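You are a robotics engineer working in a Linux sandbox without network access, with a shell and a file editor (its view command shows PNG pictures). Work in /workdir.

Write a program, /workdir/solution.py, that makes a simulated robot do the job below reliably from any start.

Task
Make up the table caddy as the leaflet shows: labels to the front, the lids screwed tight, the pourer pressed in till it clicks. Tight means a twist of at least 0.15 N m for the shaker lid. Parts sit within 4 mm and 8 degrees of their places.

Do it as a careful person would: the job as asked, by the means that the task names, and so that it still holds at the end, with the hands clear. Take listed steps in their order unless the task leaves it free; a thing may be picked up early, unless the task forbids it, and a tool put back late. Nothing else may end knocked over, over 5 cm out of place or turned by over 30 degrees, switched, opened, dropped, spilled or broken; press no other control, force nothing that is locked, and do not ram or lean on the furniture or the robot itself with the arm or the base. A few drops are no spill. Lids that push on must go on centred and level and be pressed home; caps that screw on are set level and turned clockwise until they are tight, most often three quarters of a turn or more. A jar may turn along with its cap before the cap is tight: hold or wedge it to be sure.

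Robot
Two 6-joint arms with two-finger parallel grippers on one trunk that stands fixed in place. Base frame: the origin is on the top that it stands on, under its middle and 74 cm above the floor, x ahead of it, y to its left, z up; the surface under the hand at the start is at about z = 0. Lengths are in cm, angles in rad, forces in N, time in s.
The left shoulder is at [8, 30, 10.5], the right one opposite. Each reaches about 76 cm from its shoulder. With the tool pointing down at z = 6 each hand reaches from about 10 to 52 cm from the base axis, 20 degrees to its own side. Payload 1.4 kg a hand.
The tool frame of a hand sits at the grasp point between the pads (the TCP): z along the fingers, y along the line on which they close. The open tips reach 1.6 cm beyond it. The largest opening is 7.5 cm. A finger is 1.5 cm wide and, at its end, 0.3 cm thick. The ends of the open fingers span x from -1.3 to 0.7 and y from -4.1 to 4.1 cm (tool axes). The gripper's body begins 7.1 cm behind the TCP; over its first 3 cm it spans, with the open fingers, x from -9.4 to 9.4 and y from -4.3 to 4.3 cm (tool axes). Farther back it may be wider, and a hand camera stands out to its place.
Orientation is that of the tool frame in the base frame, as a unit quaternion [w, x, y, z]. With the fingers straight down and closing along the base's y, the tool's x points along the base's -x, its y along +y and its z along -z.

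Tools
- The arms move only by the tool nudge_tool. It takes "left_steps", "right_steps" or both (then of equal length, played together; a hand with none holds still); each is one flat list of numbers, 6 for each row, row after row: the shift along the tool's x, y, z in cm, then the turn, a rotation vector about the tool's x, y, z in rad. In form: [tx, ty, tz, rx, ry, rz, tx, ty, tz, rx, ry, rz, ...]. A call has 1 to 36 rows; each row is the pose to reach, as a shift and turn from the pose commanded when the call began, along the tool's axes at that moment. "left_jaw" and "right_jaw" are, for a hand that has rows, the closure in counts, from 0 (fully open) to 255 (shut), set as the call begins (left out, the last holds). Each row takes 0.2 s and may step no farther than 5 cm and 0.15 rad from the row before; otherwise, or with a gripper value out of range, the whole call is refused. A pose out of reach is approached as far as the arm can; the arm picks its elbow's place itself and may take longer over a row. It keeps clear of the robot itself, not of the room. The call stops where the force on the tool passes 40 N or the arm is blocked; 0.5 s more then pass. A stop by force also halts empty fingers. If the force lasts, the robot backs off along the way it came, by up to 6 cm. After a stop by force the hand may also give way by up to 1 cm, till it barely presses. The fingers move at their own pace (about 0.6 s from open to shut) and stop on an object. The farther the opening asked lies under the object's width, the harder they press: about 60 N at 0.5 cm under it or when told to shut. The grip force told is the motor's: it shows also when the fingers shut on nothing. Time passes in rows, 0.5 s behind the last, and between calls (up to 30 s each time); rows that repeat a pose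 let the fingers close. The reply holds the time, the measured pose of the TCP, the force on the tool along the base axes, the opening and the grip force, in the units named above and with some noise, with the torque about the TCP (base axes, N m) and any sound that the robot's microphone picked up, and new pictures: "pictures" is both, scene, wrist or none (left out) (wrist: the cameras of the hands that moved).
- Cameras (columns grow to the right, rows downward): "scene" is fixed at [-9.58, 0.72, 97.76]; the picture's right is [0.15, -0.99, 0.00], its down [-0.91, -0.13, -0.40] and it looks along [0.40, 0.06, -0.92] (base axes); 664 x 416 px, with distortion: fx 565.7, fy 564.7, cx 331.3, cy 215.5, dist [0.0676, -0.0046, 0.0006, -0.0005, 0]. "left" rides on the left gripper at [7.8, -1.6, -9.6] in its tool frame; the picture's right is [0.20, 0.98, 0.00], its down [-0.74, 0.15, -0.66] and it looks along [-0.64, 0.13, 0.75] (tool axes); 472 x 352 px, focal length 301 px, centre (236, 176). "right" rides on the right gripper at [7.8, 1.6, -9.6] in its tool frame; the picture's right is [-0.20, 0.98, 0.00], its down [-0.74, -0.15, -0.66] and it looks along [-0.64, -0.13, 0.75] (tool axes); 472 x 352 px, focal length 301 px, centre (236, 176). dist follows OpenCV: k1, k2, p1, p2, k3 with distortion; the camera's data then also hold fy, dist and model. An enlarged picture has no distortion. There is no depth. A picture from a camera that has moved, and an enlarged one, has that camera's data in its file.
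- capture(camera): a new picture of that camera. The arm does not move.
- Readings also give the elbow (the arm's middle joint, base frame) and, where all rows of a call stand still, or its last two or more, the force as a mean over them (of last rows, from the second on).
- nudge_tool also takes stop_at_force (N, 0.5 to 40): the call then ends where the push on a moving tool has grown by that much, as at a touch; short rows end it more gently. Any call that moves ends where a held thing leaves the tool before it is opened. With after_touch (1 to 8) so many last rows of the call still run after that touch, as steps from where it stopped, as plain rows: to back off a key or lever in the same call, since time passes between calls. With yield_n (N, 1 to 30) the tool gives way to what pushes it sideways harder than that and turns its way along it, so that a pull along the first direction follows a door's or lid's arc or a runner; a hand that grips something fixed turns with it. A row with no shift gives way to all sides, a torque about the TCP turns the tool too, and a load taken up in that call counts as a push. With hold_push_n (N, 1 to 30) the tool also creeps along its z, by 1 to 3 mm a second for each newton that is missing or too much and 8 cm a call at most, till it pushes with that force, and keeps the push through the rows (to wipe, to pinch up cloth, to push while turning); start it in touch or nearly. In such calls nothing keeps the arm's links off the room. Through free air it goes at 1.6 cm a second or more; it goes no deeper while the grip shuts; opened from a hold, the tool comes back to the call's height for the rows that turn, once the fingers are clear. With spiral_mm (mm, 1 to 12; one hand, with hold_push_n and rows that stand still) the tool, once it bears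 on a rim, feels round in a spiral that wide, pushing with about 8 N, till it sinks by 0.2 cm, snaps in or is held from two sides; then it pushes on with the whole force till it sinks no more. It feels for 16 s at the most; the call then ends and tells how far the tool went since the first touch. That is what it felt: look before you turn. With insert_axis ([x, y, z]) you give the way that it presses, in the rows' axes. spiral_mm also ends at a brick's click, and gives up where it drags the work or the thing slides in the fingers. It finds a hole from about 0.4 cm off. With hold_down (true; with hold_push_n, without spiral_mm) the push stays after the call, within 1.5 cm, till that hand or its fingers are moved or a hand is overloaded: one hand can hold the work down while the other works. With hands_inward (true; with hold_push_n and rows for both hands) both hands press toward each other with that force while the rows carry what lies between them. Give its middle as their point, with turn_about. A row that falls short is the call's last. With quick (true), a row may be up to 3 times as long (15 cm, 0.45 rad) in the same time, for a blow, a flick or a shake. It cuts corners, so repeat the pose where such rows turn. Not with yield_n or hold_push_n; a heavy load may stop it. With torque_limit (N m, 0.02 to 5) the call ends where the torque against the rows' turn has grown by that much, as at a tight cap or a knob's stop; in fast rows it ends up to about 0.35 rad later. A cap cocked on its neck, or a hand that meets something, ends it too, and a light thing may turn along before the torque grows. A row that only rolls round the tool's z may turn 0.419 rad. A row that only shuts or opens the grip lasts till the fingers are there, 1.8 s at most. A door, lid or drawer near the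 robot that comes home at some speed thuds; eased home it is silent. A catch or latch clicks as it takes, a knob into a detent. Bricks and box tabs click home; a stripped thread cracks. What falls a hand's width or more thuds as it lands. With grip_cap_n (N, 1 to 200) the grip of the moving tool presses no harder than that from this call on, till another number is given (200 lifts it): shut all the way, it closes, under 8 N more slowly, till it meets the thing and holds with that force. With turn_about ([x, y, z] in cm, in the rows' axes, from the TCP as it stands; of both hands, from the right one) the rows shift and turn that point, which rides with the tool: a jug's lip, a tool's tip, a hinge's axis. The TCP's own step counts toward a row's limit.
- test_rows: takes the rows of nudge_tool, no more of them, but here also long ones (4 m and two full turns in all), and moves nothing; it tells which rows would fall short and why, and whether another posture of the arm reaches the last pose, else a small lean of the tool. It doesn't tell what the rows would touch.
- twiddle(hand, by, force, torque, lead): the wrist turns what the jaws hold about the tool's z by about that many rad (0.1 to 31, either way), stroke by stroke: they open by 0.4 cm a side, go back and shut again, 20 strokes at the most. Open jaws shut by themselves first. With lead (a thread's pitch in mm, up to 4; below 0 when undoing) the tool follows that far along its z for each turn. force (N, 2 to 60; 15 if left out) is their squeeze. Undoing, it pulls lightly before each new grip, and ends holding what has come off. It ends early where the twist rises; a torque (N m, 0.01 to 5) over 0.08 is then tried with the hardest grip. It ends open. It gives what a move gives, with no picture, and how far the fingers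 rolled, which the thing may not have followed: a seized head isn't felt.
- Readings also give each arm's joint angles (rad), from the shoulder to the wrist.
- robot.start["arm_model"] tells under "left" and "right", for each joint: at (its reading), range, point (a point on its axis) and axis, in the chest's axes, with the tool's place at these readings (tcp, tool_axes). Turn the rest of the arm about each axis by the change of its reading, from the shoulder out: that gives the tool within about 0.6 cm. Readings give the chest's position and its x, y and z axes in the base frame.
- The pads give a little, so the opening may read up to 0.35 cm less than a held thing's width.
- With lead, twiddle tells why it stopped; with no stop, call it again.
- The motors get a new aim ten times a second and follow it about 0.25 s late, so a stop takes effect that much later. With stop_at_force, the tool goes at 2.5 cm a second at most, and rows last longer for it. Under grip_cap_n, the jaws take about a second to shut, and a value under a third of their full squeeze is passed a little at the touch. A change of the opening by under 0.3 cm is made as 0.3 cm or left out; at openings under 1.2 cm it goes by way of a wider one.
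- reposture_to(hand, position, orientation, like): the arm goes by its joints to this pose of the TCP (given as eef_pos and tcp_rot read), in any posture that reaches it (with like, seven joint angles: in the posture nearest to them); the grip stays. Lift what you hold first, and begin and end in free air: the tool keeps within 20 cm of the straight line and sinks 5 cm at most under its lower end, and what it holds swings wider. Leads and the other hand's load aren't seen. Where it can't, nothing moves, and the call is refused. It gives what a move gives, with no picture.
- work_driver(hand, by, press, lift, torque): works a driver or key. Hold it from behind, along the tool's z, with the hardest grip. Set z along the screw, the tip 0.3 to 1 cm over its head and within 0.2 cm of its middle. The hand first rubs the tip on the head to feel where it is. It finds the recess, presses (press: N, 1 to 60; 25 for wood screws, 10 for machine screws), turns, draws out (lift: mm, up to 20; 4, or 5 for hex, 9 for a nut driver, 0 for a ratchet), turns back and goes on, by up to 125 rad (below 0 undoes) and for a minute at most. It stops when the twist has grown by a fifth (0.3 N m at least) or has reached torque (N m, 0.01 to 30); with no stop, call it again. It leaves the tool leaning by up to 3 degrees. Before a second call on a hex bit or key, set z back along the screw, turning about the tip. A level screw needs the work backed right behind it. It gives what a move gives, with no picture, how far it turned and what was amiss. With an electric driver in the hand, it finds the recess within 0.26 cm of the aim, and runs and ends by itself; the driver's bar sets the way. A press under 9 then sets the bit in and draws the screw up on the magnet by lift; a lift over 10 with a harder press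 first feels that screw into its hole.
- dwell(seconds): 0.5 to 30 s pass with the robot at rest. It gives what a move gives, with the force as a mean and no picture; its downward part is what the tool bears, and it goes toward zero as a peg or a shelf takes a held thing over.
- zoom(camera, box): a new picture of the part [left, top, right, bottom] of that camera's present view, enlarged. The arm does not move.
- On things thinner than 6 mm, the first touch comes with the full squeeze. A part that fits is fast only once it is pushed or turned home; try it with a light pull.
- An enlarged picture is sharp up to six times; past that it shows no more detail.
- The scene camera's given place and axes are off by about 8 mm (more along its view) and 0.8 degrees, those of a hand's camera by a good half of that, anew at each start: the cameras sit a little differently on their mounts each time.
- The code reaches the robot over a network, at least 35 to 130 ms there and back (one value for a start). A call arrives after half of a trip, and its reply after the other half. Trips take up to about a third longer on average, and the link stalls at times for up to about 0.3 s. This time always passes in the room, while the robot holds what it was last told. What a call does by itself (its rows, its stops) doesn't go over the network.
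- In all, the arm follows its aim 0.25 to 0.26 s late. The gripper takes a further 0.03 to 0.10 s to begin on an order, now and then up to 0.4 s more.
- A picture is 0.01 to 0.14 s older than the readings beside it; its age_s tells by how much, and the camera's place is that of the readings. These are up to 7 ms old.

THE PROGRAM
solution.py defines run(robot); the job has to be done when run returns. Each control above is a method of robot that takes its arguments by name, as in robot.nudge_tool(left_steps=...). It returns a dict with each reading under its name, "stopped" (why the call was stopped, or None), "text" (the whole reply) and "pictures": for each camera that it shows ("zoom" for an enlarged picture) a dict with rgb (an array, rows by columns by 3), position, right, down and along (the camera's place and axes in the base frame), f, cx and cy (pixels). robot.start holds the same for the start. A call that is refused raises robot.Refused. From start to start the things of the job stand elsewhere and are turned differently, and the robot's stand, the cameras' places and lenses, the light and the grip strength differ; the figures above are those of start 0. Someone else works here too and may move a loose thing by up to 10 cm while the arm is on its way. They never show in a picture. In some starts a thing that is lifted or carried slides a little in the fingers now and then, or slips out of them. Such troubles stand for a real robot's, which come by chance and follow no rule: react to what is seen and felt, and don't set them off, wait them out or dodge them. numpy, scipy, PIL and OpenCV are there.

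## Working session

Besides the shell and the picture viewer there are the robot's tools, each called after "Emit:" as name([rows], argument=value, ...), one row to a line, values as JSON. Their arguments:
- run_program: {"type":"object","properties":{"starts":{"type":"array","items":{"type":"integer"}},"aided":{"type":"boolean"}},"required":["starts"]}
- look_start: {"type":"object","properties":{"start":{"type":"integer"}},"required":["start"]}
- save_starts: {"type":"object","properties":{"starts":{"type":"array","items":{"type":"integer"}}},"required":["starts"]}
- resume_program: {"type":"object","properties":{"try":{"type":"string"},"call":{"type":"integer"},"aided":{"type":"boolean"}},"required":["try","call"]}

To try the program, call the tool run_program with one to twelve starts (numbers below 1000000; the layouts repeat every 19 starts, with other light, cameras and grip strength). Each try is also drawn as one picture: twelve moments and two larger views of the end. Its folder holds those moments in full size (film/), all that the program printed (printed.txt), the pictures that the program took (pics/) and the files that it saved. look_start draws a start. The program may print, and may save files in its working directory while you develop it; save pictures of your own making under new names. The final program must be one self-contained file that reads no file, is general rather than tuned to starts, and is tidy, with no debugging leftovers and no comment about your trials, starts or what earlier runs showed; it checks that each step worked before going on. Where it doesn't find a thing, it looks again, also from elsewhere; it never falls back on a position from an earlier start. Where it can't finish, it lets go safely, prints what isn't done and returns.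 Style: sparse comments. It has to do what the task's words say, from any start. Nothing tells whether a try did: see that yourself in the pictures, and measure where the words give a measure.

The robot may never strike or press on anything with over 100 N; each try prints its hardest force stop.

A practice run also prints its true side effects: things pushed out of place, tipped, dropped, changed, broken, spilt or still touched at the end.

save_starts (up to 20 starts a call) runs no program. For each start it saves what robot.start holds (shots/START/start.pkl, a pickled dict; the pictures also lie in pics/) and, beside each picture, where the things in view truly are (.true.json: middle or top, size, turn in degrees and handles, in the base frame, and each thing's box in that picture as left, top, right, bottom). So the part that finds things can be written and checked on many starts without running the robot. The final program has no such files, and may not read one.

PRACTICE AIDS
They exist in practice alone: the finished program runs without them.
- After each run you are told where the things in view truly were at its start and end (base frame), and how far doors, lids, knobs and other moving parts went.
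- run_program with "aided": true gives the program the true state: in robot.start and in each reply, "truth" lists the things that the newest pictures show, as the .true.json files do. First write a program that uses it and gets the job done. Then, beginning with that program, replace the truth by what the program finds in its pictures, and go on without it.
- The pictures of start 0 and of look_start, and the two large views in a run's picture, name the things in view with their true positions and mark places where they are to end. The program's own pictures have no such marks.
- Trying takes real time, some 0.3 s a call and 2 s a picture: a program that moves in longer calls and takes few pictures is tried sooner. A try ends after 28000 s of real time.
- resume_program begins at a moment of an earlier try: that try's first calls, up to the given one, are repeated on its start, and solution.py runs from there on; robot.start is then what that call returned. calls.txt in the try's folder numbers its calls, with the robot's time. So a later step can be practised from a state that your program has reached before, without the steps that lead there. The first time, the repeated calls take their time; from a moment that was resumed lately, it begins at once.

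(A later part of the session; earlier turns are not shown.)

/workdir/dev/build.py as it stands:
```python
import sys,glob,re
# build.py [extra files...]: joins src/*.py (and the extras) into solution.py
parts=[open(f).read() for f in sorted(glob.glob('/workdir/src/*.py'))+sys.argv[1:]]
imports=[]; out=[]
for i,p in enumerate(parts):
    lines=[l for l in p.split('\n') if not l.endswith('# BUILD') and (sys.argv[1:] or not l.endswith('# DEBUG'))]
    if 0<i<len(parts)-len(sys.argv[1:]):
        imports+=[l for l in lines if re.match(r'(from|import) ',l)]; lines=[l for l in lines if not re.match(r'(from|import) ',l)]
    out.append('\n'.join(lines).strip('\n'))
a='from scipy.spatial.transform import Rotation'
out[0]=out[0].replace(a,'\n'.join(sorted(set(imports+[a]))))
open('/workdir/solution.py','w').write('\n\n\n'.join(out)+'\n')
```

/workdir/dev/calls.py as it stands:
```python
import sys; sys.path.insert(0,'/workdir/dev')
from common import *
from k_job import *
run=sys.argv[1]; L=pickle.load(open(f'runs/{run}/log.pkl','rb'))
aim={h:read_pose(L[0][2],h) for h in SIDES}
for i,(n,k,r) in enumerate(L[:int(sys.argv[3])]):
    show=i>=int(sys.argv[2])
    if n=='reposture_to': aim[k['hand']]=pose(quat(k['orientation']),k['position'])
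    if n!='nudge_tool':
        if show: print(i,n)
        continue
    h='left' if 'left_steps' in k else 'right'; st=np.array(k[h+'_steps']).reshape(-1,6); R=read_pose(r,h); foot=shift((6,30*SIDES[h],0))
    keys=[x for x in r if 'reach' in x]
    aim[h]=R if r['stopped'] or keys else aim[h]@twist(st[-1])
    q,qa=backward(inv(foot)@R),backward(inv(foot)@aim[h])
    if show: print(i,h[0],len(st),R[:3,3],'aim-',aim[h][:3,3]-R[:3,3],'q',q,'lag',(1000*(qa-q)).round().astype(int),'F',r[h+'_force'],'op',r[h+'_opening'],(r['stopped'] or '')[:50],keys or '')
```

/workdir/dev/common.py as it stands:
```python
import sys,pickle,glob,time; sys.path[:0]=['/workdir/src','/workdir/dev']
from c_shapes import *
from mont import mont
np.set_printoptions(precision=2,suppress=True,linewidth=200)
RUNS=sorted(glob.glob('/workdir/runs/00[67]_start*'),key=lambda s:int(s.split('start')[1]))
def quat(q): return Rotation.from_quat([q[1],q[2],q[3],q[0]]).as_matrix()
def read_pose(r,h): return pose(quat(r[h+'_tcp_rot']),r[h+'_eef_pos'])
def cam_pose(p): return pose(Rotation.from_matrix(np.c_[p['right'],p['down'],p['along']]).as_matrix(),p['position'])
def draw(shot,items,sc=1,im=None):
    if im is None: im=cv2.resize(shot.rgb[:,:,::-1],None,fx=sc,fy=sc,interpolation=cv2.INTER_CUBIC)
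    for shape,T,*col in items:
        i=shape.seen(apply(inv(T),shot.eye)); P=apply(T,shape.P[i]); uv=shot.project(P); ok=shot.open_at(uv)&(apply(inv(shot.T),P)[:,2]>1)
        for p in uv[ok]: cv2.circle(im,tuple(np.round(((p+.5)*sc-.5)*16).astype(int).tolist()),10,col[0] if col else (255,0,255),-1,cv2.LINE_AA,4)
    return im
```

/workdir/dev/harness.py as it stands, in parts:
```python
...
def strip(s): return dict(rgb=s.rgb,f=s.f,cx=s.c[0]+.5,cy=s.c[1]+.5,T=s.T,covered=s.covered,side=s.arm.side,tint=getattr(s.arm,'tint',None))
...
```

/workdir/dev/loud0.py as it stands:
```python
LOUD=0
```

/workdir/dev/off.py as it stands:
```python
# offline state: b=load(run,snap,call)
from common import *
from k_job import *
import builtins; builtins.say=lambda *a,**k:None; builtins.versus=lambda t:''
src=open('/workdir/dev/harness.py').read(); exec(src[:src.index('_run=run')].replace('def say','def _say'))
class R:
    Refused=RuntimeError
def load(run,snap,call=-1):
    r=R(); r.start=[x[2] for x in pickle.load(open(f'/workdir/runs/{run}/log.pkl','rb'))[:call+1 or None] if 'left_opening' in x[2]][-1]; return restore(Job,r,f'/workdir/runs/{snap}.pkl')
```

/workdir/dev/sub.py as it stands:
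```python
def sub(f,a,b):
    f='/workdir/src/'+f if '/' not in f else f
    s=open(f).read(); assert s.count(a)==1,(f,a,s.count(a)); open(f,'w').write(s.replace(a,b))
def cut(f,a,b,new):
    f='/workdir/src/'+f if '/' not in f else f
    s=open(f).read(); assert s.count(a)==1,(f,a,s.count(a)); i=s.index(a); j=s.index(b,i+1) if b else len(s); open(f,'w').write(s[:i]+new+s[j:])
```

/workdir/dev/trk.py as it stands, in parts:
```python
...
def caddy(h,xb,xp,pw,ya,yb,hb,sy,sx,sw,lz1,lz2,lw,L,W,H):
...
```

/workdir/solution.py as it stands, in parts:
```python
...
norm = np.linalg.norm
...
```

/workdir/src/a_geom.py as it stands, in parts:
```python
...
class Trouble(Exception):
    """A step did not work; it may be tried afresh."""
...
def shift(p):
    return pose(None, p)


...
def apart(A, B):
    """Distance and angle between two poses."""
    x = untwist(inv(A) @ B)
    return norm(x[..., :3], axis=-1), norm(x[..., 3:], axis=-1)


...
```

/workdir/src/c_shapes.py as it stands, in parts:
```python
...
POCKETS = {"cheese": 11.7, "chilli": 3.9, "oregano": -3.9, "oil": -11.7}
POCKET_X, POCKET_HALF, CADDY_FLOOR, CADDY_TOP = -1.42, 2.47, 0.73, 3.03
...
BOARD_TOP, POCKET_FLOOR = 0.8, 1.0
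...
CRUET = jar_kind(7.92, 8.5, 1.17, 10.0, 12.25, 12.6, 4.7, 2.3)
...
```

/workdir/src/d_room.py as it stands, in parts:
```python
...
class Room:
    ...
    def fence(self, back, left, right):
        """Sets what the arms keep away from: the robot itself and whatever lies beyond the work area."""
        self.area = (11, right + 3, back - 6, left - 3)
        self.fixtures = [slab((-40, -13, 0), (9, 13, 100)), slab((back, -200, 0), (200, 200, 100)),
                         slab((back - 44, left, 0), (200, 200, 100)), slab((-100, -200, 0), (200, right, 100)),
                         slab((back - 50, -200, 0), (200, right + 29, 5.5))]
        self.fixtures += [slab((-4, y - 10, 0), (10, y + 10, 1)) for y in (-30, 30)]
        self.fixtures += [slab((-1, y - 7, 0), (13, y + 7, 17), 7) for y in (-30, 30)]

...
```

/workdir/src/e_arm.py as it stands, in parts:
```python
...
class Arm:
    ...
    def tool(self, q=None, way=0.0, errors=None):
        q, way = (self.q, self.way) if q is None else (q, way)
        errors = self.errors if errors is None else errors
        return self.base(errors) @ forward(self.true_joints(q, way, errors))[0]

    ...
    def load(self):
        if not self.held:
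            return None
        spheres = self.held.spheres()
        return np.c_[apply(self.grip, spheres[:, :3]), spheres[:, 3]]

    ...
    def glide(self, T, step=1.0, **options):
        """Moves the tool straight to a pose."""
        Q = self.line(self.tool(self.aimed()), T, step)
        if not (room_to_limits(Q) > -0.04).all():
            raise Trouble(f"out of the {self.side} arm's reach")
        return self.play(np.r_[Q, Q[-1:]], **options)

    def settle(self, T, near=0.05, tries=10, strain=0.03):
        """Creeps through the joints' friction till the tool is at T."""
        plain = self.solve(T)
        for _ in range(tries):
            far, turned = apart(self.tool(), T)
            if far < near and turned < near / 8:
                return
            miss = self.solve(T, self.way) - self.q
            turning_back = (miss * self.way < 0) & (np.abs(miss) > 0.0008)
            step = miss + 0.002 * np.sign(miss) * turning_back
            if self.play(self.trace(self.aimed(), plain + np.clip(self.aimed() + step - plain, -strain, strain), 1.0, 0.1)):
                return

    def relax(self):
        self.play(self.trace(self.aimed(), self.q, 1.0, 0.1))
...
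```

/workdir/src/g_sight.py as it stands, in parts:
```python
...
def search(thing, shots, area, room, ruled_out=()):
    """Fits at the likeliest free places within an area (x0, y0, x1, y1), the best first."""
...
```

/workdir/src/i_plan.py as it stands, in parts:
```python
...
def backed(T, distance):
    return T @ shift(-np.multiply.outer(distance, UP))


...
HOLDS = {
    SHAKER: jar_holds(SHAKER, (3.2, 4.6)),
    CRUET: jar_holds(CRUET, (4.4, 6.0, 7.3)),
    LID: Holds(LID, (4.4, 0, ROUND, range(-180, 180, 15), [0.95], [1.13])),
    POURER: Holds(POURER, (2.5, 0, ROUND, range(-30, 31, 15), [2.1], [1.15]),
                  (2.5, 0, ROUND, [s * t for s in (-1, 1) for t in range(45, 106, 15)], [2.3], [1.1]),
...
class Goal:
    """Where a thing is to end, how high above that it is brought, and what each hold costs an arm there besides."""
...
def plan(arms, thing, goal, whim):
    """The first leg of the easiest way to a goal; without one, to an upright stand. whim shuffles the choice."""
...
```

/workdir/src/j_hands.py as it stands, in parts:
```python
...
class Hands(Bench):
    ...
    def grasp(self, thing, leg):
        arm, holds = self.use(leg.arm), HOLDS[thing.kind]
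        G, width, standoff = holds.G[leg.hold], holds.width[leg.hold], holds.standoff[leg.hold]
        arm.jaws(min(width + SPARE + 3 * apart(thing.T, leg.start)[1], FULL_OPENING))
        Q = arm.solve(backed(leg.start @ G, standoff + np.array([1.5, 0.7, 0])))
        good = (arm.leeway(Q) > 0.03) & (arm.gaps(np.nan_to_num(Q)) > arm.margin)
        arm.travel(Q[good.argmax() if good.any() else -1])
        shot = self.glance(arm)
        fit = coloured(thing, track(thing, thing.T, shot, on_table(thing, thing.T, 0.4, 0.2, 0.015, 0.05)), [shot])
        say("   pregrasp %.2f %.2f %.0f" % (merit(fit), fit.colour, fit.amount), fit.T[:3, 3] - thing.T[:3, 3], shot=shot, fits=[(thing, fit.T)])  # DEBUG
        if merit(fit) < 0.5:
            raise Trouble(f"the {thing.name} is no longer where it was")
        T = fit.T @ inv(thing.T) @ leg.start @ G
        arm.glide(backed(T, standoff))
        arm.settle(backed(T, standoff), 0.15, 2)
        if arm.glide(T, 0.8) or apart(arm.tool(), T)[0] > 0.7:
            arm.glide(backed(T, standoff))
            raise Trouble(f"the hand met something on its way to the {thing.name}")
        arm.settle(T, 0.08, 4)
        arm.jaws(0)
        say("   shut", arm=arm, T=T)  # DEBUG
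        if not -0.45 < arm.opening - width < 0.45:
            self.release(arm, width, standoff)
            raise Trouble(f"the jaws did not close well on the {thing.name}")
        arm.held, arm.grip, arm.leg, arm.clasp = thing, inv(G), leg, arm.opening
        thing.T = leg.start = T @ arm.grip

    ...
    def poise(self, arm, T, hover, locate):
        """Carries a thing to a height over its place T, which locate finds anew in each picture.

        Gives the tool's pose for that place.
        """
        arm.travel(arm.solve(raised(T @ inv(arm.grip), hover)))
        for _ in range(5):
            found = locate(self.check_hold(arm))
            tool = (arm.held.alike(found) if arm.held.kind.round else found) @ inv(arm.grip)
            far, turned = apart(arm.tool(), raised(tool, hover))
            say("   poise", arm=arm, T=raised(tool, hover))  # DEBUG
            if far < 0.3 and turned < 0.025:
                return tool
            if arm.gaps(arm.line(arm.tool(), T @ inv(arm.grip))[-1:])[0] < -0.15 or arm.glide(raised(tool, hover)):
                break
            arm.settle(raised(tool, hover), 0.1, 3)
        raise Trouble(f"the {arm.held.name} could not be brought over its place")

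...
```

View /workdir/v/a.png

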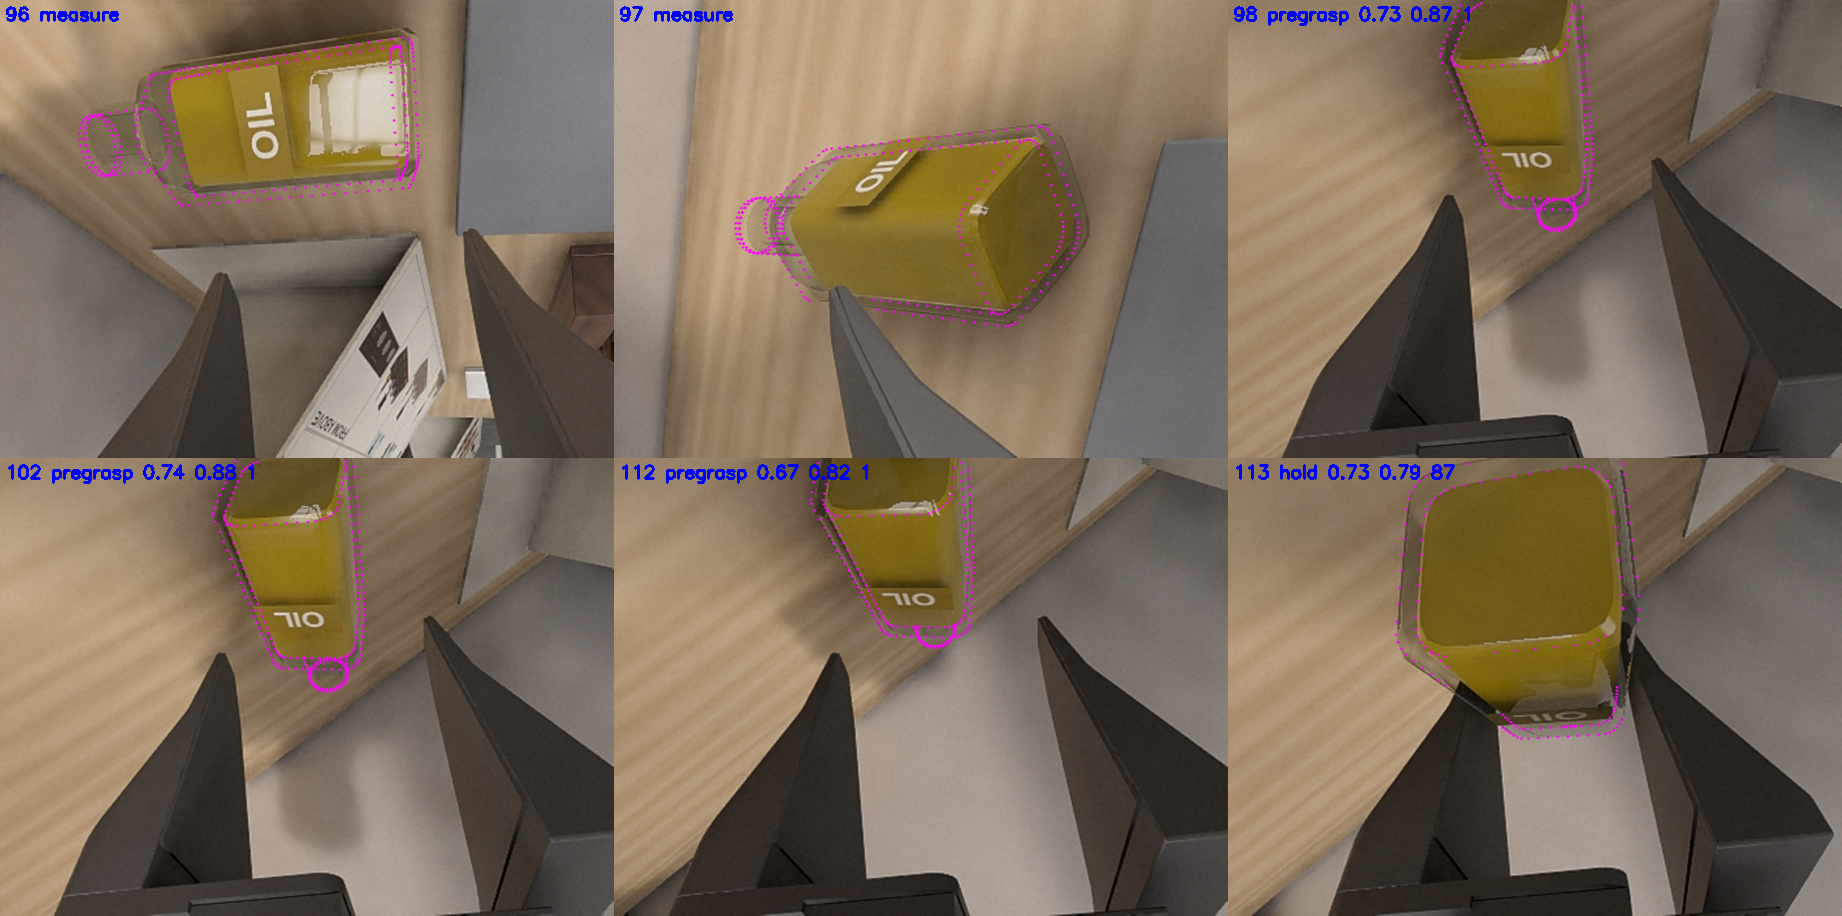

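```bash
cd /workdir && export OMP_NUM_THREADS=1 && cat > dev/pg.py <<'EOF'
# pregrasp correction against what the first hold picture shows
import re,glob,numpy as np,collections
np.set_printoptions(precision=2,suppress=True,linewidth=200)
D=collections.defaultdict(list)
for f in sorted(glob.glob('/workdir/runs/0[23][0-9]*/lines.txt')):
    if int(f.split('/')[-2][:3])<27: continue
    pre=None
    for l in open(f):
        m=re.search(r' leg (BAD )?(\w+) .* t(\d+)/.* tilt (\S+) w(\S+)',l)
        if m: tilt=float(m[4]); lying=int(m[3])>30; w=m[5]
        m=re.search(r'pregrasp \S+ \S+ \S+ \[(.*?)\] #\d+ (BAD )?(\w+) d\[(.*?)\]',l)
        if m: pre=(m[3],np.array(m[1].split(),float),np.array(m[4].split(),float))
        m=re.search(r' hold \S+ \S+ \S+ \[(.*?)\] #\d+ (BAD )?(\w+) d\[(.*?)\]',l)
        if m and pre and pre[0]==m[3]:
            h=np.array(m[1].split(),float)
            if not lying and abs(tilt)<=30: D[pre[0] if pre[0] in('lid','pourer','sign') else 'jar'].append([pre[1][2],pre[2][2],*h[:3],tilt])
            pre=None
for k,v in D.items():
    A=np.array(v); A=A[np.abs(A[:,:5]).max(1)<.8]; print(k,len(A),'mean',A.mean(0),'sd',A.std(0),'slope',np.polyfit(A[:,0],A[:,4],1),'min holdz',np.sort(A[:,4])[:4],'max',np.sort(A[:,4])[-3:])
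print(np.array(D['pourer']))
EOF
python dev/pg.py
```

```text
jar 100 mean [ -0.08  -0.1    0.04   0.01  -0.05 -13.95] sd [ 0.15  0.15  0.09  0.05  0.1  10.01] slope [-0.   -0.05] min holdz [-0.3  -0.27 -0.24 -0.23] max [0.18 0.18 0.2 ]
lid 71 mean [-0.12 -0.14  0.01  0.02 -0.01 -9.51] sd [0.09 0.07 0.1  0.06 0.11 9.16] slope [0.13 0.01] min holdz [-0.3  -0.18 -0.16 -0.16] max [0.19 0.21 0.39]
pourer 16 mean [ -0.17  -0.17   0.03  -0.01  -0.13 -16.88] sd [ 0.08  0.08  0.11  0.07  0.09 13.91] slope [-0.16 -0.16] min holdz [-0.26 -0.24 -0.23 -0.23] max [-0.07 -0.06  0.13]
sign 10 mean [ -0.14  -0.11  -0.01   0.02   0.07 -30.  ] sd [0.2  0.07 0.09 0.03 0.1  0.  ] slope [0.08 0.08] min holdz [-0.1  -0.06 -0.    0.05] max [0.13 0.19 0.23]
[[ -0.22  -0.22  -0.11   0.06  -0.14 -15.  ]
 [ -0.07  -0.07   0.17  -0.06  -0.18 -15.  ]
 [ -0.05  -0.06   0.15   0.05  -0.24 -15.  ]
 [ -0.13  -0.13   0.14   0.01  -0.23 -15.  ]
 [ -0.38  -0.38  -0.05  -0.03  -0.1  -30.  ]
 [ -0.1   -0.1    0.18  -0.05  -0.12 -30.  ]
 [ -0.07  -0.07  -0.01   0.05  -0.07 -15.  ]
 [ -0.19  -0.19  -0.07  -0.06  -0.19 -15.  ]
 [ -0.17  -0.17  -0.07   0.09  -0.08 -15.  ]
 [ -0.18  -0.08  -0.1    0.09   0.13  30.  ]
 [ -0.16  -0.16   0.12  -0.04  -0.1  -15.  ]
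 [ -0.22  -0.22   0.12  -0.09  -0.26 -30.  ]
 [ -0.24  -0.24   0.13  -0.1   -0.23 -30.  ]
 [ -0.19  -0.19   0.07  -0.09  -0.12 -30.  ]
 [ -0.14  -0.14  -0.05  -0.03  -0.15 -15.  ]
 [ -0.27  -0.27  -0.07   0.09  -0.06 -15.  ]]
```

```bash
cd /workdir && export OMP_NUM_THREADS=1 && cat > /tmp/e.py <<'EOF'
import sys; sys.path.insert(0,'/workdir/dev')
from sub import *
sub('d_room.py','(200, right + 29, 5.5))]','(200, right + 29, 1.1))]')
sub('j_hands.py','''        if arm.glide(T, 0.8) or apart(arm.tool(), T)[0] > 0.7:
            arm.glide(backed(T, standoff))
            raise Trouble(f"the hand met something on its way to the {thing.name}")
        arm.settle(T, 0.08, 4)
''','''        if arm.glide(T, 0.8) or apart(arm.tool(), T)[0] > 1.2 or arm.settle(T, 0.08, 4) > 0.5:
            arm.glide(backed(T, standoff))
            raise Trouble(f"the hand met something on its way to the {thing.name}")
''')
sub('e_arm.py','''        """Creeps through the joints' friction till the tool is at T."""''','''        """Creeps through the joints' friction till the tool is at T; gives how far off it ends."""''')
sub('e_arm.py','''            if far < near and turned < near / 8:
                return
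''','''            if far < near and turned < near / 8:
                break
''')
sub('e_arm.py','''-strain, strain), 1.0, 0.1)):
                return
''','''-strain, strain), 1.0, 0.1)):
                break
        return apart(self.tool(), T)[0]
''')
sub('i_plan.py','range(-30, 31, 15), [2.1], [1.15])','range(-30, 31, 15), [2.25], [1.15])')
sub('j_hands.py','[-1:])[0] < -0.15 or arm.glide','[-1:])[0] < -0.3 or arm.glide')
EOF
python /tmp/e.py; python - <<'EOF'
import sys; sys.path[:0]=['/workdir/src','/workdir/dev']
from off import *
b=load('031_start49','031_start49/snap_trouble484',483); jar=b.room['oil']; print(jar.faced)
goal=Goal(b.caddy.T@shift((POCKET_X,POCKETS['oil'],POCKET_FLOOR)),3.0)
for f in (True,False):
  for whim in (0,1,2):
    jar.faced=f; t=time.time(); leg=plan(b.arms,jar,goal if f else None,whim); H=HOLDS[CRUET]; T=leg.start@H.G[leg.hold]
    print(f,leg.arm.side,H.tilt[leg.hold],H.width[leg.hold],H.G[leg.hold][:3,3],T[:3,3],leg.final,leg.cost,time.time()-t)
EOF
grep -h shut runs/031*/lines.txt | python -c "
import sys,re,numpy as np
E=[np.linalg.norm(np.array(re.search(r'err \[(.*?)\]',l)[1].split(),float)) for l in sys.stdin]; print(np.percentile(E,[50,90,99,100]))"
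```

```text
True
True right 105.0 4.6 [-0.   -0.77  4.19] [ 36.25 -48.18   3.06] False 19.98912740831113 9.253994703292847
True right 105.0 4.6 [-0.   -0.77  4.19] [ 36.25 -48.18   3.06] False 20.495687842688156 9.160373449325562
True right 105.0 4.6 [-0.   -0.77  4.19] [ 36.25 -48.18   3.06] False 20.343432897754415 9.260987043380737
False right -120.0 4.6 [-0.   -0.69  4.  ] [ 36.26 -47.99   2.98] False 19.083240989302404 8.374316453933716
False right 105.0 4.6 [-0.   -0.77  4.19] [ 36.25 -48.18   3.06] False 19.367403144029222 8.24856686592102
False right -90.0 4.6 [-0.  -0.8  7.3] [ 36.04 -51.28   3.08] False 19.828979321843608 8.37093472480774
[0.09539392 0.22904867 0.72803937 1.0621676 ]
```

```bash
cd /workdir && export OMP_NUM_THREADS=1 && python - <<'EOF'
import sys; sys.path.insert(0,'/workdir/dev')
from sub import *
sub('d_room.py','(200, right + 29, 1.1))]','(200, right + 17, 4))]')
EOF
python - <<'EOF'
import sys; sys.path[:0]=['/workdir/src','/workdir/dev']
from off import *
b=load('031_start49','031_start49/snap_trouble484',483); jar=b.room['oil']; print(jar.faced)
goal=Goal(b.caddy.T@shift((POCKET_X,POCKETS['oil'],POCKET_FLOOR)),3.0)
for f in (True,False):
  for whim in (0,2):
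    jar.faced=f; t=time.time(); leg=plan(b.arms,jar,goal if f else None,whim); H=HOLDS[CRUET]; T=leg.start@H.G[leg.hold]
    print(f,leg.arm.side,H.tilt[leg.hold],H.width[leg.hold],H.G[leg.hold][:3,3],T[:3,3],leg.final,leg.cost,time.time()-t)
EOF
grep -H shut runs/031*/lines.txt | python -c "
import sys,re,numpy as np
for l in sys.stdin:
    if np.linalg.norm(np.array(re.search(r'err \[(.*?)\]',l)[1].split(),float))>.3: print(l.strip())"; awk '/snap 6/{f=1} /snap 7/{f=0} f' runs/031_start44/lines.txt | grep -v "lower\|over " | cut -c1-170 | head -40;  awk '/snap 8/{f=1} /snap 9/{f=0} f' runs/031_start50/lines.txt | grep -v "lower\|over " | cut -c1-170 | head -30; grep -B8 -A22 "trouble9[0-9][0-9]" runs/031_start50/lines.txt | cut -c1-170 | head -60
```

```text
True
True right 105.0 4.6 [-0.   -0.77  4.19] [ 36.25 -48.18   3.06] False 18.652707107401092 9.078538179397583
True right -90.0 4.6 [-0.  -0.8  7.3] [ 36.04 -51.28   3.08] False 18.9842651599188 9.51785922050476
False right -105.0 4.6 [-0.   -0.77  5.79] [ 36.14 -49.77   3.06] False 17.747838420424127 9.279005527496338
False right -90.0 4.6 [-0.  -0.8  6. ] [ 36.13 -49.98   3.08] False 17.881068433195104 9.172206163406372
runs/031_start48/lines.txt:130    shut F [-0.9, -0.8, 2.5] Mz 0.02 op 4.72 err [ 0.28 -0.33  0.97] 2.0
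runs/031_start51/lines.txt:618    shut F [-1.2, 2.9, 13.8] Mz 0.01 op 2.35 err [ 0.25 -0.16  0.56] 1.0
snap 6 call 588 MB 639
590    measure oil 1 0.74 0.59 157 0.82 #84 BAD oil d[-0.1  -0.45 -0.02] t90/90 y0
590    marks [0.23  nan  nan  nan]
592    measure oil 2 0.74 0.58 301 0.74 #85 BAD oil d[-0.29 -0.39 -0.02] t90/90 y0
592    marks [0.23 0.85  nan  nan]
592  leg BAD oil d[-0.29 -0.39 -0.02] t90/90 y0 faced right tilt -120 w4.6 cost 19.5 [21.25 -2.94  2.28]
595    pregrasp 0.70 0.68 139 [ 0.18  0.12 -0.44] #86 BAD oil d[-0.08 -0.26 -0.43] t90/90 y0 faced
603    shut F [1.2, -0.8, -0.3] Mz 0.0 op 4.58 err [-0.02  0.   -0.03] 0.6
605    hold 0.65 0.68 92 [-0.02 -0.03  0.14  0.49 -1.35  0.03] #87 BAD oil d[ 0.13 -0.43 -0.5 ] t89/90 y0 faced
608    hold 0.81 0.85 98 [ 0.2  -0.02  0.24 -0.06  1.75  0.32] #88 oil d[ 0.12  0.25 -0.04] t92/93 y0 faced
608    poise F [-0.4, -0.5, -1.3] Mz -0.01 op 4.58 err [ 0.34 -0.18 -0.3 ] 2.3
611    hold 0.80 0.87 100 [-0.   -0.    0.01 -0.12 -0.14 -0.02] #89 oil d[ 0.11  0.3  -0.07] t90/91 y0 faced
611    poise F [0.1, 1.4, -2.2] Mz -0.02 op 4.58 err [ 0.02 -0.08  0.02] 0.3
621    measure oil 1 0.66 0.55 162 0.62 #90 oil d[-0.12  0.18 -0.02] t90/90 y0 faced
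624    measure oil 2 0.72 0.57 319 0.69 #91 oil d[-0.05  0.19 -0.02] t90/90 y0 faced
624  leg oil d[-0.05  0.19 -0.02] t90/90 y0 faced left tilt 45 w4.6 cost 10.1 [19.    7.94  0.  ]
628    pregrasp 0.65 0.30 157 [-0.03  0.02 -0.17] #92 oil d[-0.11  0.21 -0.2 ] t90/90 y0 faced
636    shut F [1.0, 0.5, -0.2] Mz 0.02 op 4.58 err [-0.02  0.14 -0.14] 0.4
637   ! stopped in row 9 (left hand): the held thing left the tool; the commanded pose is now the measured one
637   lift:1799 < fetch:1966 < pocket:1998 < persist:2194
snap trouble638 call 637 MB 639
649    seek oil 0.67 0.57 668 0.45 [20. -2.  2.] 0.67 0.57 668 0.44 [20. -2.  2.] 0.56 0.51 299 0.31 [27. 15.  6.]
651    measure oil 1 0.65 0.57 165 0.51 #93 oil d[-0.08  0.35 -0.02] t90/90 y0
653    measure oil 2 0.70 0.57 333 0.61 #94 oil d[-0.1   0.25 -0.02] t90/90 y0
656   caddy at 0.74 168 [ 0.02  0.02 -0.07] #95 caddy d[ 0.09 -0.04 -0.27] t0/0 y-0
659    measure oil 1 0.67 0.55 162 0.67 #96 oil d[-0.15  0.15 -0.02] t90/90 y0
659    marks [0.16  nan  nan  nan]
662    measure oil 2 0.73 0.56 327 0.80 #97 oil d[-0.14  0.06 -0.02] t90/90 y0
662    marks [0.16  nan  nan 0.19]
665    measure oil 3 0.73 0.55 492 0.77 #98 oil d[ 0.01  0.16 -0.02] t90/90 y0
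665    marks [0.19 0.94  nan 0.18]
665  leg oil d[ 0.01  0.16 -0.02] t90/90 y0 faced left tilt 45 w4.6 cost 10.9 [19.    7.94  0.  ]
668    pregrasp 0.61 0.20 157 [-0.1   0.07 -0.13] #99 oil d[-0.08  0.23 -0.18] t90/90 y0 faced
675    shut F [0.2, 0.2, 0.3] Mz 0.01 op 4.58 err [-0.    0.06 -0.04] 0.2
677    hold 0.74 0.82 65 [-0.04  0.02  0.01 -0.2  -0.65 -0.16] #100 oil d[-0.11  0.14 -0.08] t90/89 y0 faced
680    hold 0.70 0.77 63 [ 0.01 -0.02 -0.02  0.21 -0.15  0.21] #101 oil d[0.02 0.02 0.2 ] t1/1 y0 faced
680    poise F [0.1, 1.0, -3.2] Mz -0.02 op 4.58 err [ 0.13  0.07 -0.21] 1.0
688    measure oil 1 0.64 0.54 162 0.60 #102 BAD oil d[-0.09  0.06  0.  ] t0/0 y90 faced
690    measure oil 2 0.68 0.55 312 0.63 #103 BAD oil d[-0.08  0.09  0.  ] t0/0 y90 faced
690  leg oil d[-0.08  0.09  0.  ] t0/0 y0 faced left tilt -30 w4.6 cost 1.4 final
snap 8 call 1035 MB 645
1037    measure sign 1 0.96 0.90 81 0.83 #146 sign d[-0.03  0.07 -0.02] t0/0 y0 faced
1039    measure sign 2 1.00 0.87 163 0.80 #147 sign d[ 0.08  0.12 -0.02] t0/0 y0 faced
1039  leg sign d[ 0.08  0.12 -0.02] t0/0 y0 faced right tilt -30 w5.6 cost 5.5 final
1042    pregrasp 0.97 0.78 73 [-0.07 -0.04 -0.16] #148 sign d[ 0.03  0.1  -0.18] t0/0 y0 faced
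1049    shut F [-0.1, 1.0, 0.9] Mz 0.01 op 5.49 err [-0.   -0.04  0.08] 0.6
1051    hold 0.90 0.74 58 [ 0.03  0.08  0.23  0.05  0.01 -0.14] #149 sign d[ 0.09  0.14 -0.19] t0/0 y0 faced
1053    hold 0.86 0.63 58 [-0.01  0.02  0.01  0.33  0.01  0.17] #150 sign d[ 0.12  0.21 -0.25] t0/0 y1 faced
1053    caddy 0.87 14 [-0.04 -0.   -0.01 -0.04 -0.    0.29] #151 caddy d[ 0.08  0.09 -0.21] t0/0 y0
1053    poise F [-2.6, -4.0, -3.2] Mz -0.06 op 5.49 err [-0.04 -0.13  0.  ] 0.5
1055    caddy 0.73 101 [-0.16  0.01 -0.04 -0.02  0.08  0.43] #152 caddy d[-0.05  0.1  -0.24] t0/0 y1
1055    side 1.2 0.84 44 [ 0.06 -0.04 -0.04] F [-2.6, -4.0, -3.2] Mz -0.06 op 5.49 #153 BAD sign d[ 0.3   0.07 -0.29] t1/0 y0 faced
1075    caddy 0.78 57 [-0.14  0.07 -0.   -0.01 -0.03  0.43] #154 caddy d[-0.02  0.16 -0.2 ] t0/0 y1
1075    side 0.2 0.83 14 [-0.09  0.02 -0.05] F [-0.5, -0.9, -0.8] Mz 0.04 op 5.49 #155 sign d[ 0.27  0.11 -0.24] t0/1 y0 faced
1081    gauge 0.95 #156 sign d[-0.1   0.11 -0.09] t2/2 y0 faced
1084    gauge 1.00 #157 sign d[-0.08  0.08 -0.13] t2/2 y1 faced
1084    caddy 0.81 90 [-0.19  0.02  0.03 -0.08  0.43  0.58] #158 caddy d[-0.06  0.11 -0.17] t0/0 y1
1084  posted sign d[-0.08  0.08 -0.13] t2/2 y1 faced [-0.09  0.01 -0.11] lean 1.9
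1088    pregrasp 0.73 0.39 62 [0.09 0.23 0.  ] #159 sign d[ 0.08  0.29 -0.13] t3/2 y0 faced
1097    shut F [0.3, -1.1, -1.5] Mz 0.0 op 0.42 err [-0.04 -0.12 -0.02] 0.3
1100    caddy 0.73 118 [-0.18  0.04  0.    0.06  0.1   0.28] #160 caddy d[-0.06  0.13 -0.2 ] t0/0 y0
1100    side 2.7 0.65 59 [ 0.11  0.01 -0.06] F [0.3, -0.1, -0.4] Mz 0.01 op 0.42 #161 sign d[ 0.21  0.11 -0.27] t3/2 y0 faced
1105    caddy 0.76 123 [-0.19 -0.2   0.22 -0.2   0.24  0.3 ] #162 caddy d[-0.06 -0.1   0.02] t0/0 y0
1105    side -0.8 0.63 59 [ 0.08 -0.02  0.07] F [-1.3, 0.3, 1.1] Mz -0.05 op 0.42 #163 sign d[ 0.17  0.19 -0.16] t1/1 y0 faced
1110    caddy 0.77 122 [-0.18 -0.13  0.15 -0.12  0.43  0.38] #164 caddy d[-0.05 -0.03 -0.05] t0/0 y0
1110    side 0.3 0.65 61 [ 0.09  0.02 -0.04] F [0.2, -1.1, -0.9] Mz 0.0 op 0.42 #165 BAD sign d[ 0.15  0.2  -0.31] t0/0 y1 faced
1115    caddy 0.76 124 [-0.18 -0.17  0.18 -0.14  0.15  0.27] #166 caddy d[-0.06 -0.08 -0.02] t0/0 y0
1115    side 0.2 0.62 61 [ 0.19 -0.02  0.03] F [-0.2, -0.2, -1.5] Mz -0.01 op 0.42 #167 sign d[ 0.15  0.07 -0.13] t0/0 y-0 faced
1121    gauge 0.91 #168 sign d[-0.03  0.28 -0.05] t2/2 y0 faced
1124    gauge 0.96 #169 sign d[-0.05  0.21 -0.12] t2/2 y0 faced
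935    measure pourer 1 0.79 0.74 114 0.54 #126 pourer d[0.06 0.02 0.  ] t0/0 y0
937    measure pourer 2 0.86 0.73 240 0.68 #127 pourer d[-0.01  0.07  0.  ] t0/0 y0
937  leg pourer d[-0.01  0.07  0.  ] t0/0 y0 right tilt -15 w2.5 cost 3.2 final
940    pregrasp 0.82 0.68 115 [ 0.11 -0.08 -0.27] #128 pourer d[ 0.12  0.01 -0.27] t1/0 y0
948    shut F [-0.2, 1.1, 0.6] Mz 0.01 op 2.36 err [-0.07 -0.01 -0.02] 0.2
950    hold 0.78 0.44 98 [-0.07  0.09 -0.06 -0.09  0.96  0.02] #129 pourer d[ 0.08  0.06 -0.11] t1/0 y0
951   ! stopped in row 7 (right hand): the held thing left the tool; the commanded pose is now the measured one
951   travel:948 < poise:1836 < feed:1865 < plug:2083 < persist:2194
snap trouble952 call 951 MB 609
963    seek pourer 0.88 0.72 508 0.74 [ 27. -25.   2.]
966   caddy at 0.72 202 [-0.1   0.07  0.16] #130 caddy d[ 0.04  0.15 -0.04] t1/0 y0
969    measure oil 1 0.74 0.62 136 0.75 #131 oil d[-0.    0.14  0.  ] t0/0 y-0
969    marks [0.91  nan  nan  nan]
971    measure oil 2 0.79 0.63 265 0.76 #132 oil d[-0.04  0.03  0.  ] t0/0 y-0 faced
971  pocketed oil d[-0.04  0.03  0.  ] t0/0 y-0 faced
973    measure pourer 1 0.78 0.67 121 0.75 #133 pourer d[-0.02  0.04  0.03] t90/90 y0
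975    measure pourer 2 0.85 0.70 255 0.76 #134 pourer d[-0.03  0.04  0.03] t90/90 y0
975  leg pourer d[-0.03  0.04  0.03] t90/90 y0 right tilt -60 w2.5 cost 9.3 final
978    pregrasp 0.77 0.66 118 [ 0.01  0.08 -0.  ] #135 pourer d[-0.01  0.14 -0.02] t91/90 y0
983    shut F [0.4, 0.0, 0.4] Mz 0.01 op 2.34 err [ 0.06  0.01 -0.01] 0.4
985    hold 0.79 0.57 99 [ 0.09  0.08  0.19  0.09 -0.66 -0.17] #136 pourer d[ 0.01  0.04 -0.12] t90/90 y0
987    hold 0.83 0.67 97 [-0.04  0.01  0.06 -0.01 -0.35  0.01] #137 pourer d[ 0.21  0.1  -0.18] t1/1 y0
987    spot 0.34 35 [0.07 0.02 0.05] #138 oil d[0.04 0.05 0.05] t0/0 y-0 faced
987    poise F [-0.5, -0.9, -0.5] Mz -0.03 op 2.34 err [-0.27 -0.19 -0.4 ] 1.0
992    hold 0.81 0.66 98 [ 0.02 -0.01 -0.02  0.07 -0.23 -0.11] #139 pourer d[ 0.2   0.06 -0.21] t1/1 y0
992    spot 0.33 30 [-0.02 -0.01  0.05] #140 oil d[-0.06  0.01  0.05] t0/0 y-0 faced
992    poise F [-0.3, -0.3, -0.2] Mz -0.04 op 2.34 err [0.14 0.14 0.08] 0.6
998    over F [-1.0, -1.7, -1.0] Mz 0.03 op 2.34 err [ 0.05  0.01 -0.12] 0.5
999    lower F [0.6, -0.1, 1.3] Mz -0.02 op 2.34 err [0.15 0.21 0.3 ] 0.5
1000    lower F [-0.8, -1.5, -1.5] Mz -0.03 op 2.34 err [ 0.09  0.02 -0.01] 0.3
1001    lower F [0.9, -0.8, 0.4] Mz -0.05 op 2.34 err [0.07 0.07 0.26] 0.5
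```

```bash
cd /workdir && export OMP_NUM_THREADS=1 && awk '$1+0>=115 && $1+0<=136' runs/031_start48/lines.txt | cut -c1-170; python dev/calls.py 031_start48 122 132 | cut -c1-200; awk '$1+0>=600 && $1+0<=622' runs/031_start51/lines.txt | cut -c1-170; python dev/calls.py 031_start51 611 620 | cut -c1-200; awk '/snap 8/{f=1} f' runs/031_start50/lines.txt | grep -v "lower\|over " | cut -c1-170 | tail -22
```

```text
115    measure cheese 2 0.78 0.66 235 0.64 #8 cheese d[-0.07  0.01  0.  ] t0/0 y1 faced
115  pocketed cheese d[-0.07  0.01  0.  ] t0/0 y1 faced
117    measure chilli 1 0.73 0.60 153 0.74 #9 BAD chilli d[-0.39  0.32 -0.02] t90/90 y0
117    marks [0.91  nan  nan 0.23]
119    measure chilli 2 0.74 0.57 299 0.80 #10 BAD chilli d[-0.36  0.27 -0.02] t90/90 y0 faced
119  leg BAD chilli d[-0.36  0.27 -0.02] t90/90 y0 faced left tilt -60 w4.6 cost 9.4 final
122    pregrasp 0.65 0.85 129 [-0.08  0.03 -0.26] #11 BAD chilli d[-0.43  0.31 -0.26] t90/90 y0 faced
130    shut F [-0.9, -0.8, 2.5] Mz 0.02 op 4.72 err [ 0.28 -0.33  0.97] 2.0
132    hold 0.66 0.80 100 [-0.47  0.12  0.56 -6.76 -2.09 -4.16] #12 BAD chilli d[-0.49  0.2   0.06] t88/88 y0 faced
132  slid 0.66 0.54 [-0.47  0.12  0.56 -6.76 -2.09 -4.16] BAD chilli d[-0.49  0.2   0.06] t88/88 y0 faced
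135    hold 0.71 0.80 100 [-0.03  0.01  0.06  0.89  0.28  0.37] #13 chilli d[-0.07  0.17 -0.14] t1/1 y-0 faced
135    caddy 0.84 118 [ 0.08  0.13  0.07 -0.13  0.34  0.08] #14 caddy d[ 0.2   0.14 -0.13] t0/0 y0
135    poise F [1.0, -1.9, -0.6] Mz 0.03 op 4.72 err [ 0.19 -0.15  0.06] 0.8
122 capture
123 l 2 [38.77 48.44  7.16] aim- [ 0.03 -0.09  0.17] q [ 0.88  0.31  0.35 -0.88 -0.67  1.12] lag [ 0 -3  1 -1 -9 -4] F [0.9, 0.7, 0.2] op 7.46  
124 l 2 [38.77 48.39  7.33] aim- [ 0.01 -0.06  0.18] q [ 0.88  0.31  0.35 -0.88 -0.68  1.11] lag [ 0 -6  3 -2 -4  1] F [0.7, 0.8, 0.0] op 7.46  
125 l 7 [40.95 47.39  4.23] aim- [ 0.07 -0.1  -0.03] q [ 0.81  0.38  0.4  -1.06 -0.67  1.2 ] lag [-5  2 -5  8  5  5] F [-1.8, -1.6, 0.0] op 7.46  
126 l 2 [41.05 47.18  4.31] aim- [ 0.1  -0.07 -0.11] q [ 0.81  0.38  0.39 -1.04 -0.66  1.2 ] lag [-4  4 -2  1  4  7] F [-1.0, -0.5, -0.1] op 7.46  
127 l 2 [41.12 47.09  4.21] aim- [ 0.03 -0.   -0.15] q [ 0.8   0.38  0.39 -1.04 -0.66  1.2 ] lag [-1  2  5 -9  0  5] F [-0.4, 0.1, 0.1] op 7.46  
128 l 2 [41.09 47.26  4.1 ] aim- [-0.03 -0.03 -0.01] q [ 0.81  0.38  0.4  -1.06 -0.66  1.2 ] lag [ 1 -1  3 -2 -2  2] F [1.0, 0.4, 0.9] op 7.46  
129 l 2 [41.07 47.1   4.07] aim- [-0.06  0.18  0.22] q [ 0.81  0.38  0.4  -1.05 -0.66  1.2 ] lag [ 5 -4 -3  5 -1 -3] F [-0.8, -1.7, -0.6] op 7.46  
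130 l 4 [41.27 46.97  5.2 ] aim- [-0.26  0.31 -0.91] q [ 0.81  0.36  0.4  -1.05 -0.69  1.21] lag [ 2 15 -1  1 30 -8] F [-0.9, -0.8, 2.5] op 4.72  
131 l 8 [41.   47.15  7.95] aim- [0.25 0.05 0.98] q [ 0.81  0.32  0.32 -0.9  -0.66  1.2 ] lag [  2 -14  -8  -1 -21   0] F [0.6, -0.6, -2.3] op 4.72  
602    measure oil 2 0.76 0.60 259 0.77 #88 oil d[-0.01  0.04  0.  ] t0/0 y0
602    marks [0.92 0.28  nan 0.26]
602  pocketed oil d[-0.01  0.04  0.  ] t0/0 y0 faced
604    measure pourer 1 0.77 0.67 137 0.67 #89 pourer d[0.03 0.12 0.03] t90/90 y0
606    measure pourer 2 0.79 0.65 248 0.71 #90 pourer d[0.05 0.16 0.03] t90/90 y0
606  leg pourer d[0.05 0.16 0.03] t90/90 y0 right tilt 90 w2.5 cost 21.4 [22.   10.57  1.23]
609    pregrasp 0.74 0.75 136 [-0.02 -0.06 -0.09] #91 pourer d[ 0.03  0.1  -0.07] t90/90 y0
618    shut F [-1.2, 2.9, 13.8] Mz 0.01 op 2.35 err [ 0.25 -0.16  0.56] 1.0
620    hold 0.67 0.65 96 [-0.27  0.07 -0.02 -0.01  5.98 -0.81] #92 pourer d[-0.05 -0.03  0.03] t84/83 y0
622    hold 0.68 0.66 96 [-0.09 -0.    0.09 -0.06  1.   -0.69] #93 pourer d[ 0.12  0.01 -0.06] t89/89 y0
622    poise F [-1.1, -3.2, 0.0] Mz -0.01 op 2.35 err [-0.08 -0.01 -0.01] 1.0
611 r 2 [ 23.28 -11.32   5.65] aim- [ 0.19 -0.03 -0.37] q [ 0.86  0.1   0.42 -0.55  0.04  0.35] lag [-10  11   4 -11   7   6] F [0.7, 1.0, 0.3] op 4.08  
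612 r 2 [ 23.22 -11.31   5.53] aim- [ 0.29  0.2  -0.17] q [ 0.86  0.1   0.42 -0.55  0.04  0.35] lag [-8 12 -7 -7  8  7] F [0.1, -0.5, -0.3] op 4.08  
613 r 4 [ 23.18 -10.99   3.87] aim- [ 0.15 -0.06 -0.64] q [ 0.87  0.12  0.47 -0.62  0.04  0.34] lag [ -6  12  14 -24   2   9] F [0.4, 0.4, 3.9] op 4.08  
614 r 2 [ 23.21 -11.01   3.83] aim- [ 0.27 -0.11 -1.24] q [ 0.87  0.12  0.47 -0.62  0.04  0.34] lag [-11  22  27 -47   5  17] F [-1.2, -0.3, 8.0] op 4.08  
615 r 2 [ 23.27 -11.1    3.81] aim- [ 0.03 -0.39 -1.76] q [ 0.86  0.12  0.47 -0.63  0.04  0.35] lag [-13  37  36 -50   7  15] F [-0.5, 1.6, 12.4] op 4.05  
616 r 2 [ 23.26 -11.11   3.79] aim- [-0.03 -0.54 -1.96] q [ 0.86  0.12  0.47 -0.63  0.04  0.35] lag [-17  44  38 -49   9  12] F [-2.0, 1.2, 13.2] op 4.05  
617 r 2 [ 23.3  -11.14   3.77] aim- [-0.04 -0.56 -1.94] q [ 0.86  0.12  0.47 -0.63  0.04  0.35] lag [-19  46  35 -46  10   6] F [-1.5, 3.0, 16.1] op 4.05  
618 r 4 [ 23.63 -11.26   3.79] aim- [-0.37 -0.44 -1.96] q [ 0.85  0.12  0.48 -0.64  0.03  0.36] lag [-14  48  34 -40  22   6] F [-1.2, 2.9, 13.8] op 2.35  
619 r 9 [ 23.03 -11.19   7.2 ] aim- [0.26 0.09 0.14] q [ 0.87  0.09  0.37 -0.48  0.04  0.34] lag [-7 -2 -5 -3  5  8] F [1.2, 0.0, -0.2] op 2.35  
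1110    side 0.3 0.65 61 [ 0.09  0.02 -0.04] F [0.2, -1.1, -0.9] Mz 0.0 op 0.42 #165 BAD sign d[ 0.15  0.2  -0.31] t0/0 y1 faced
1115    caddy 0.76 124 [-0.18 -0.17  0.18 -0.14  0.15  0.27] #166 caddy d[-0.06 -0.08 -0.02] t0/0 y0
1115    side 0.2 0.62 61 [ 0.19 -0.02  0.03] F [-0.2, -0.2, -1.5] Mz -0.01 op 0.42 #167 sign d[ 0.15  0.07 -0.13] t0/0 y-0 faced
1121    gauge 0.91 #168 sign d[-0.03  0.28 -0.05] t2/2 y0 faced
1124    gauge 0.96 #169 sign d[-0.05  0.21 -0.12] t2/2 y0 faced
1124    caddy 0.76 103 [-0.2   0.04  0.02 -0.14  0.5   0.59] #170 caddy d[-0.06  0.13 -0.18] t1/0 y1
1124  posted sign d[-0.05  0.21 -0.12] t2/2 y0 faced [ 0.01  0.   -0.08] lean -2.0
1128    pregrasp 0.63 0.24 58 [ 0.13 -0.01  0.02] #171 sign d[ 0.08  0.19 -0.1 ] t2/2 y0 faced
1136    shut F [1.0, -0.1, 1.0] Mz 0.0 op 0.42 err [-0.02 -0.06  0.01] 0.1
1139    caddy 0.76 125 [-0.13  0.03  0.    0.06  0.1   0.5 ] #172 caddy d[-0.01  0.12 -0.2 ] t0/0 y1
1139    side -1.8 0.67 61 [0.03 0.01 0.  ] F [-1.1, 0.3, -0.3] Mz -0.02 op 0.42 #173 sign d[ 0.1   0.15 -0.08] t2/2 y1 faced
1144    caddy 0.73 120 [-0.11  0.01 -0.    0.06 -0.09  0.48] #174 caddy d[-0.   0.1 -0.2] t0/0 y1
1144    side 0.4 0.63 61 [ 0.02 -0.03  0.04] F [-1.2, 0.2, -0.3] Mz -0.01 op 0.42 #175 sign d[ 0.17  0.03 -0.05] t1/0 y-1 faced
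1149    caddy 0.77 117 [-0.16 -0.18  0.2  -0.17  0.21  0.29] #176 caddy d[-0.04 -0.08 -0.  ] t0/0 y0
1149    side -0.3 0.64 61 [ 0.01 -0.02  0.06] F [-2.2, -0.4, -0.5] Mz 0.0 op 0.42 #177 sign d[ 0.13  0.03 -0.04] t0/1 y-0 faced
1154    caddy 0.75 117 [-0.17 -0.15  0.17 -0.16  0.3   0.3 ] #178 caddy d[-0.04 -0.05 -0.03] t0/0 y0
1154    side 0.1 0.62 59 [-0.04 -0.02  0.03] F [-1.1, -0.7, -0.2] Mz 0.03 op 0.42 #179 sign d[0.09 0.15 0.01] t0/0 y-0 faced
1160    gauge 0.93 #180 sign d[-0.    0.21 -0.08] t1/0 y-0 faced
1163    gauge 0.98 #181 sign d[-0.02  0.15 -0.15] t1/0 y-0 faced
1163    caddy 0.77 101 [-0.26  0.01  0.02 -0.18  0.56  0.61] #182 caddy d[-0.12  0.1  -0.18] t1/0 y1
1163  posted sign d[-0.02  0.15 -0.15] t1/0 y-0 faced [ 0.04  0.09 -0.11] lean 0.1
snap 9 call 1163 MB 645
```

```bash
cd /workdir && export OMP_NUM_THREADS=1 && python - <<'EOF'
import sys; sys.path.insert(0,'/workdir/dev')
from sub import *
sub('j_hands.py','arm.settle(T, 0.08, 4) > 0.5:','arm.settle(T, 0.08, 4) > 0.7:')
EOF
python dev/build.py dev/loud0.py dev/harness.py && python -c "import solution"
```

```text
(no output)
```

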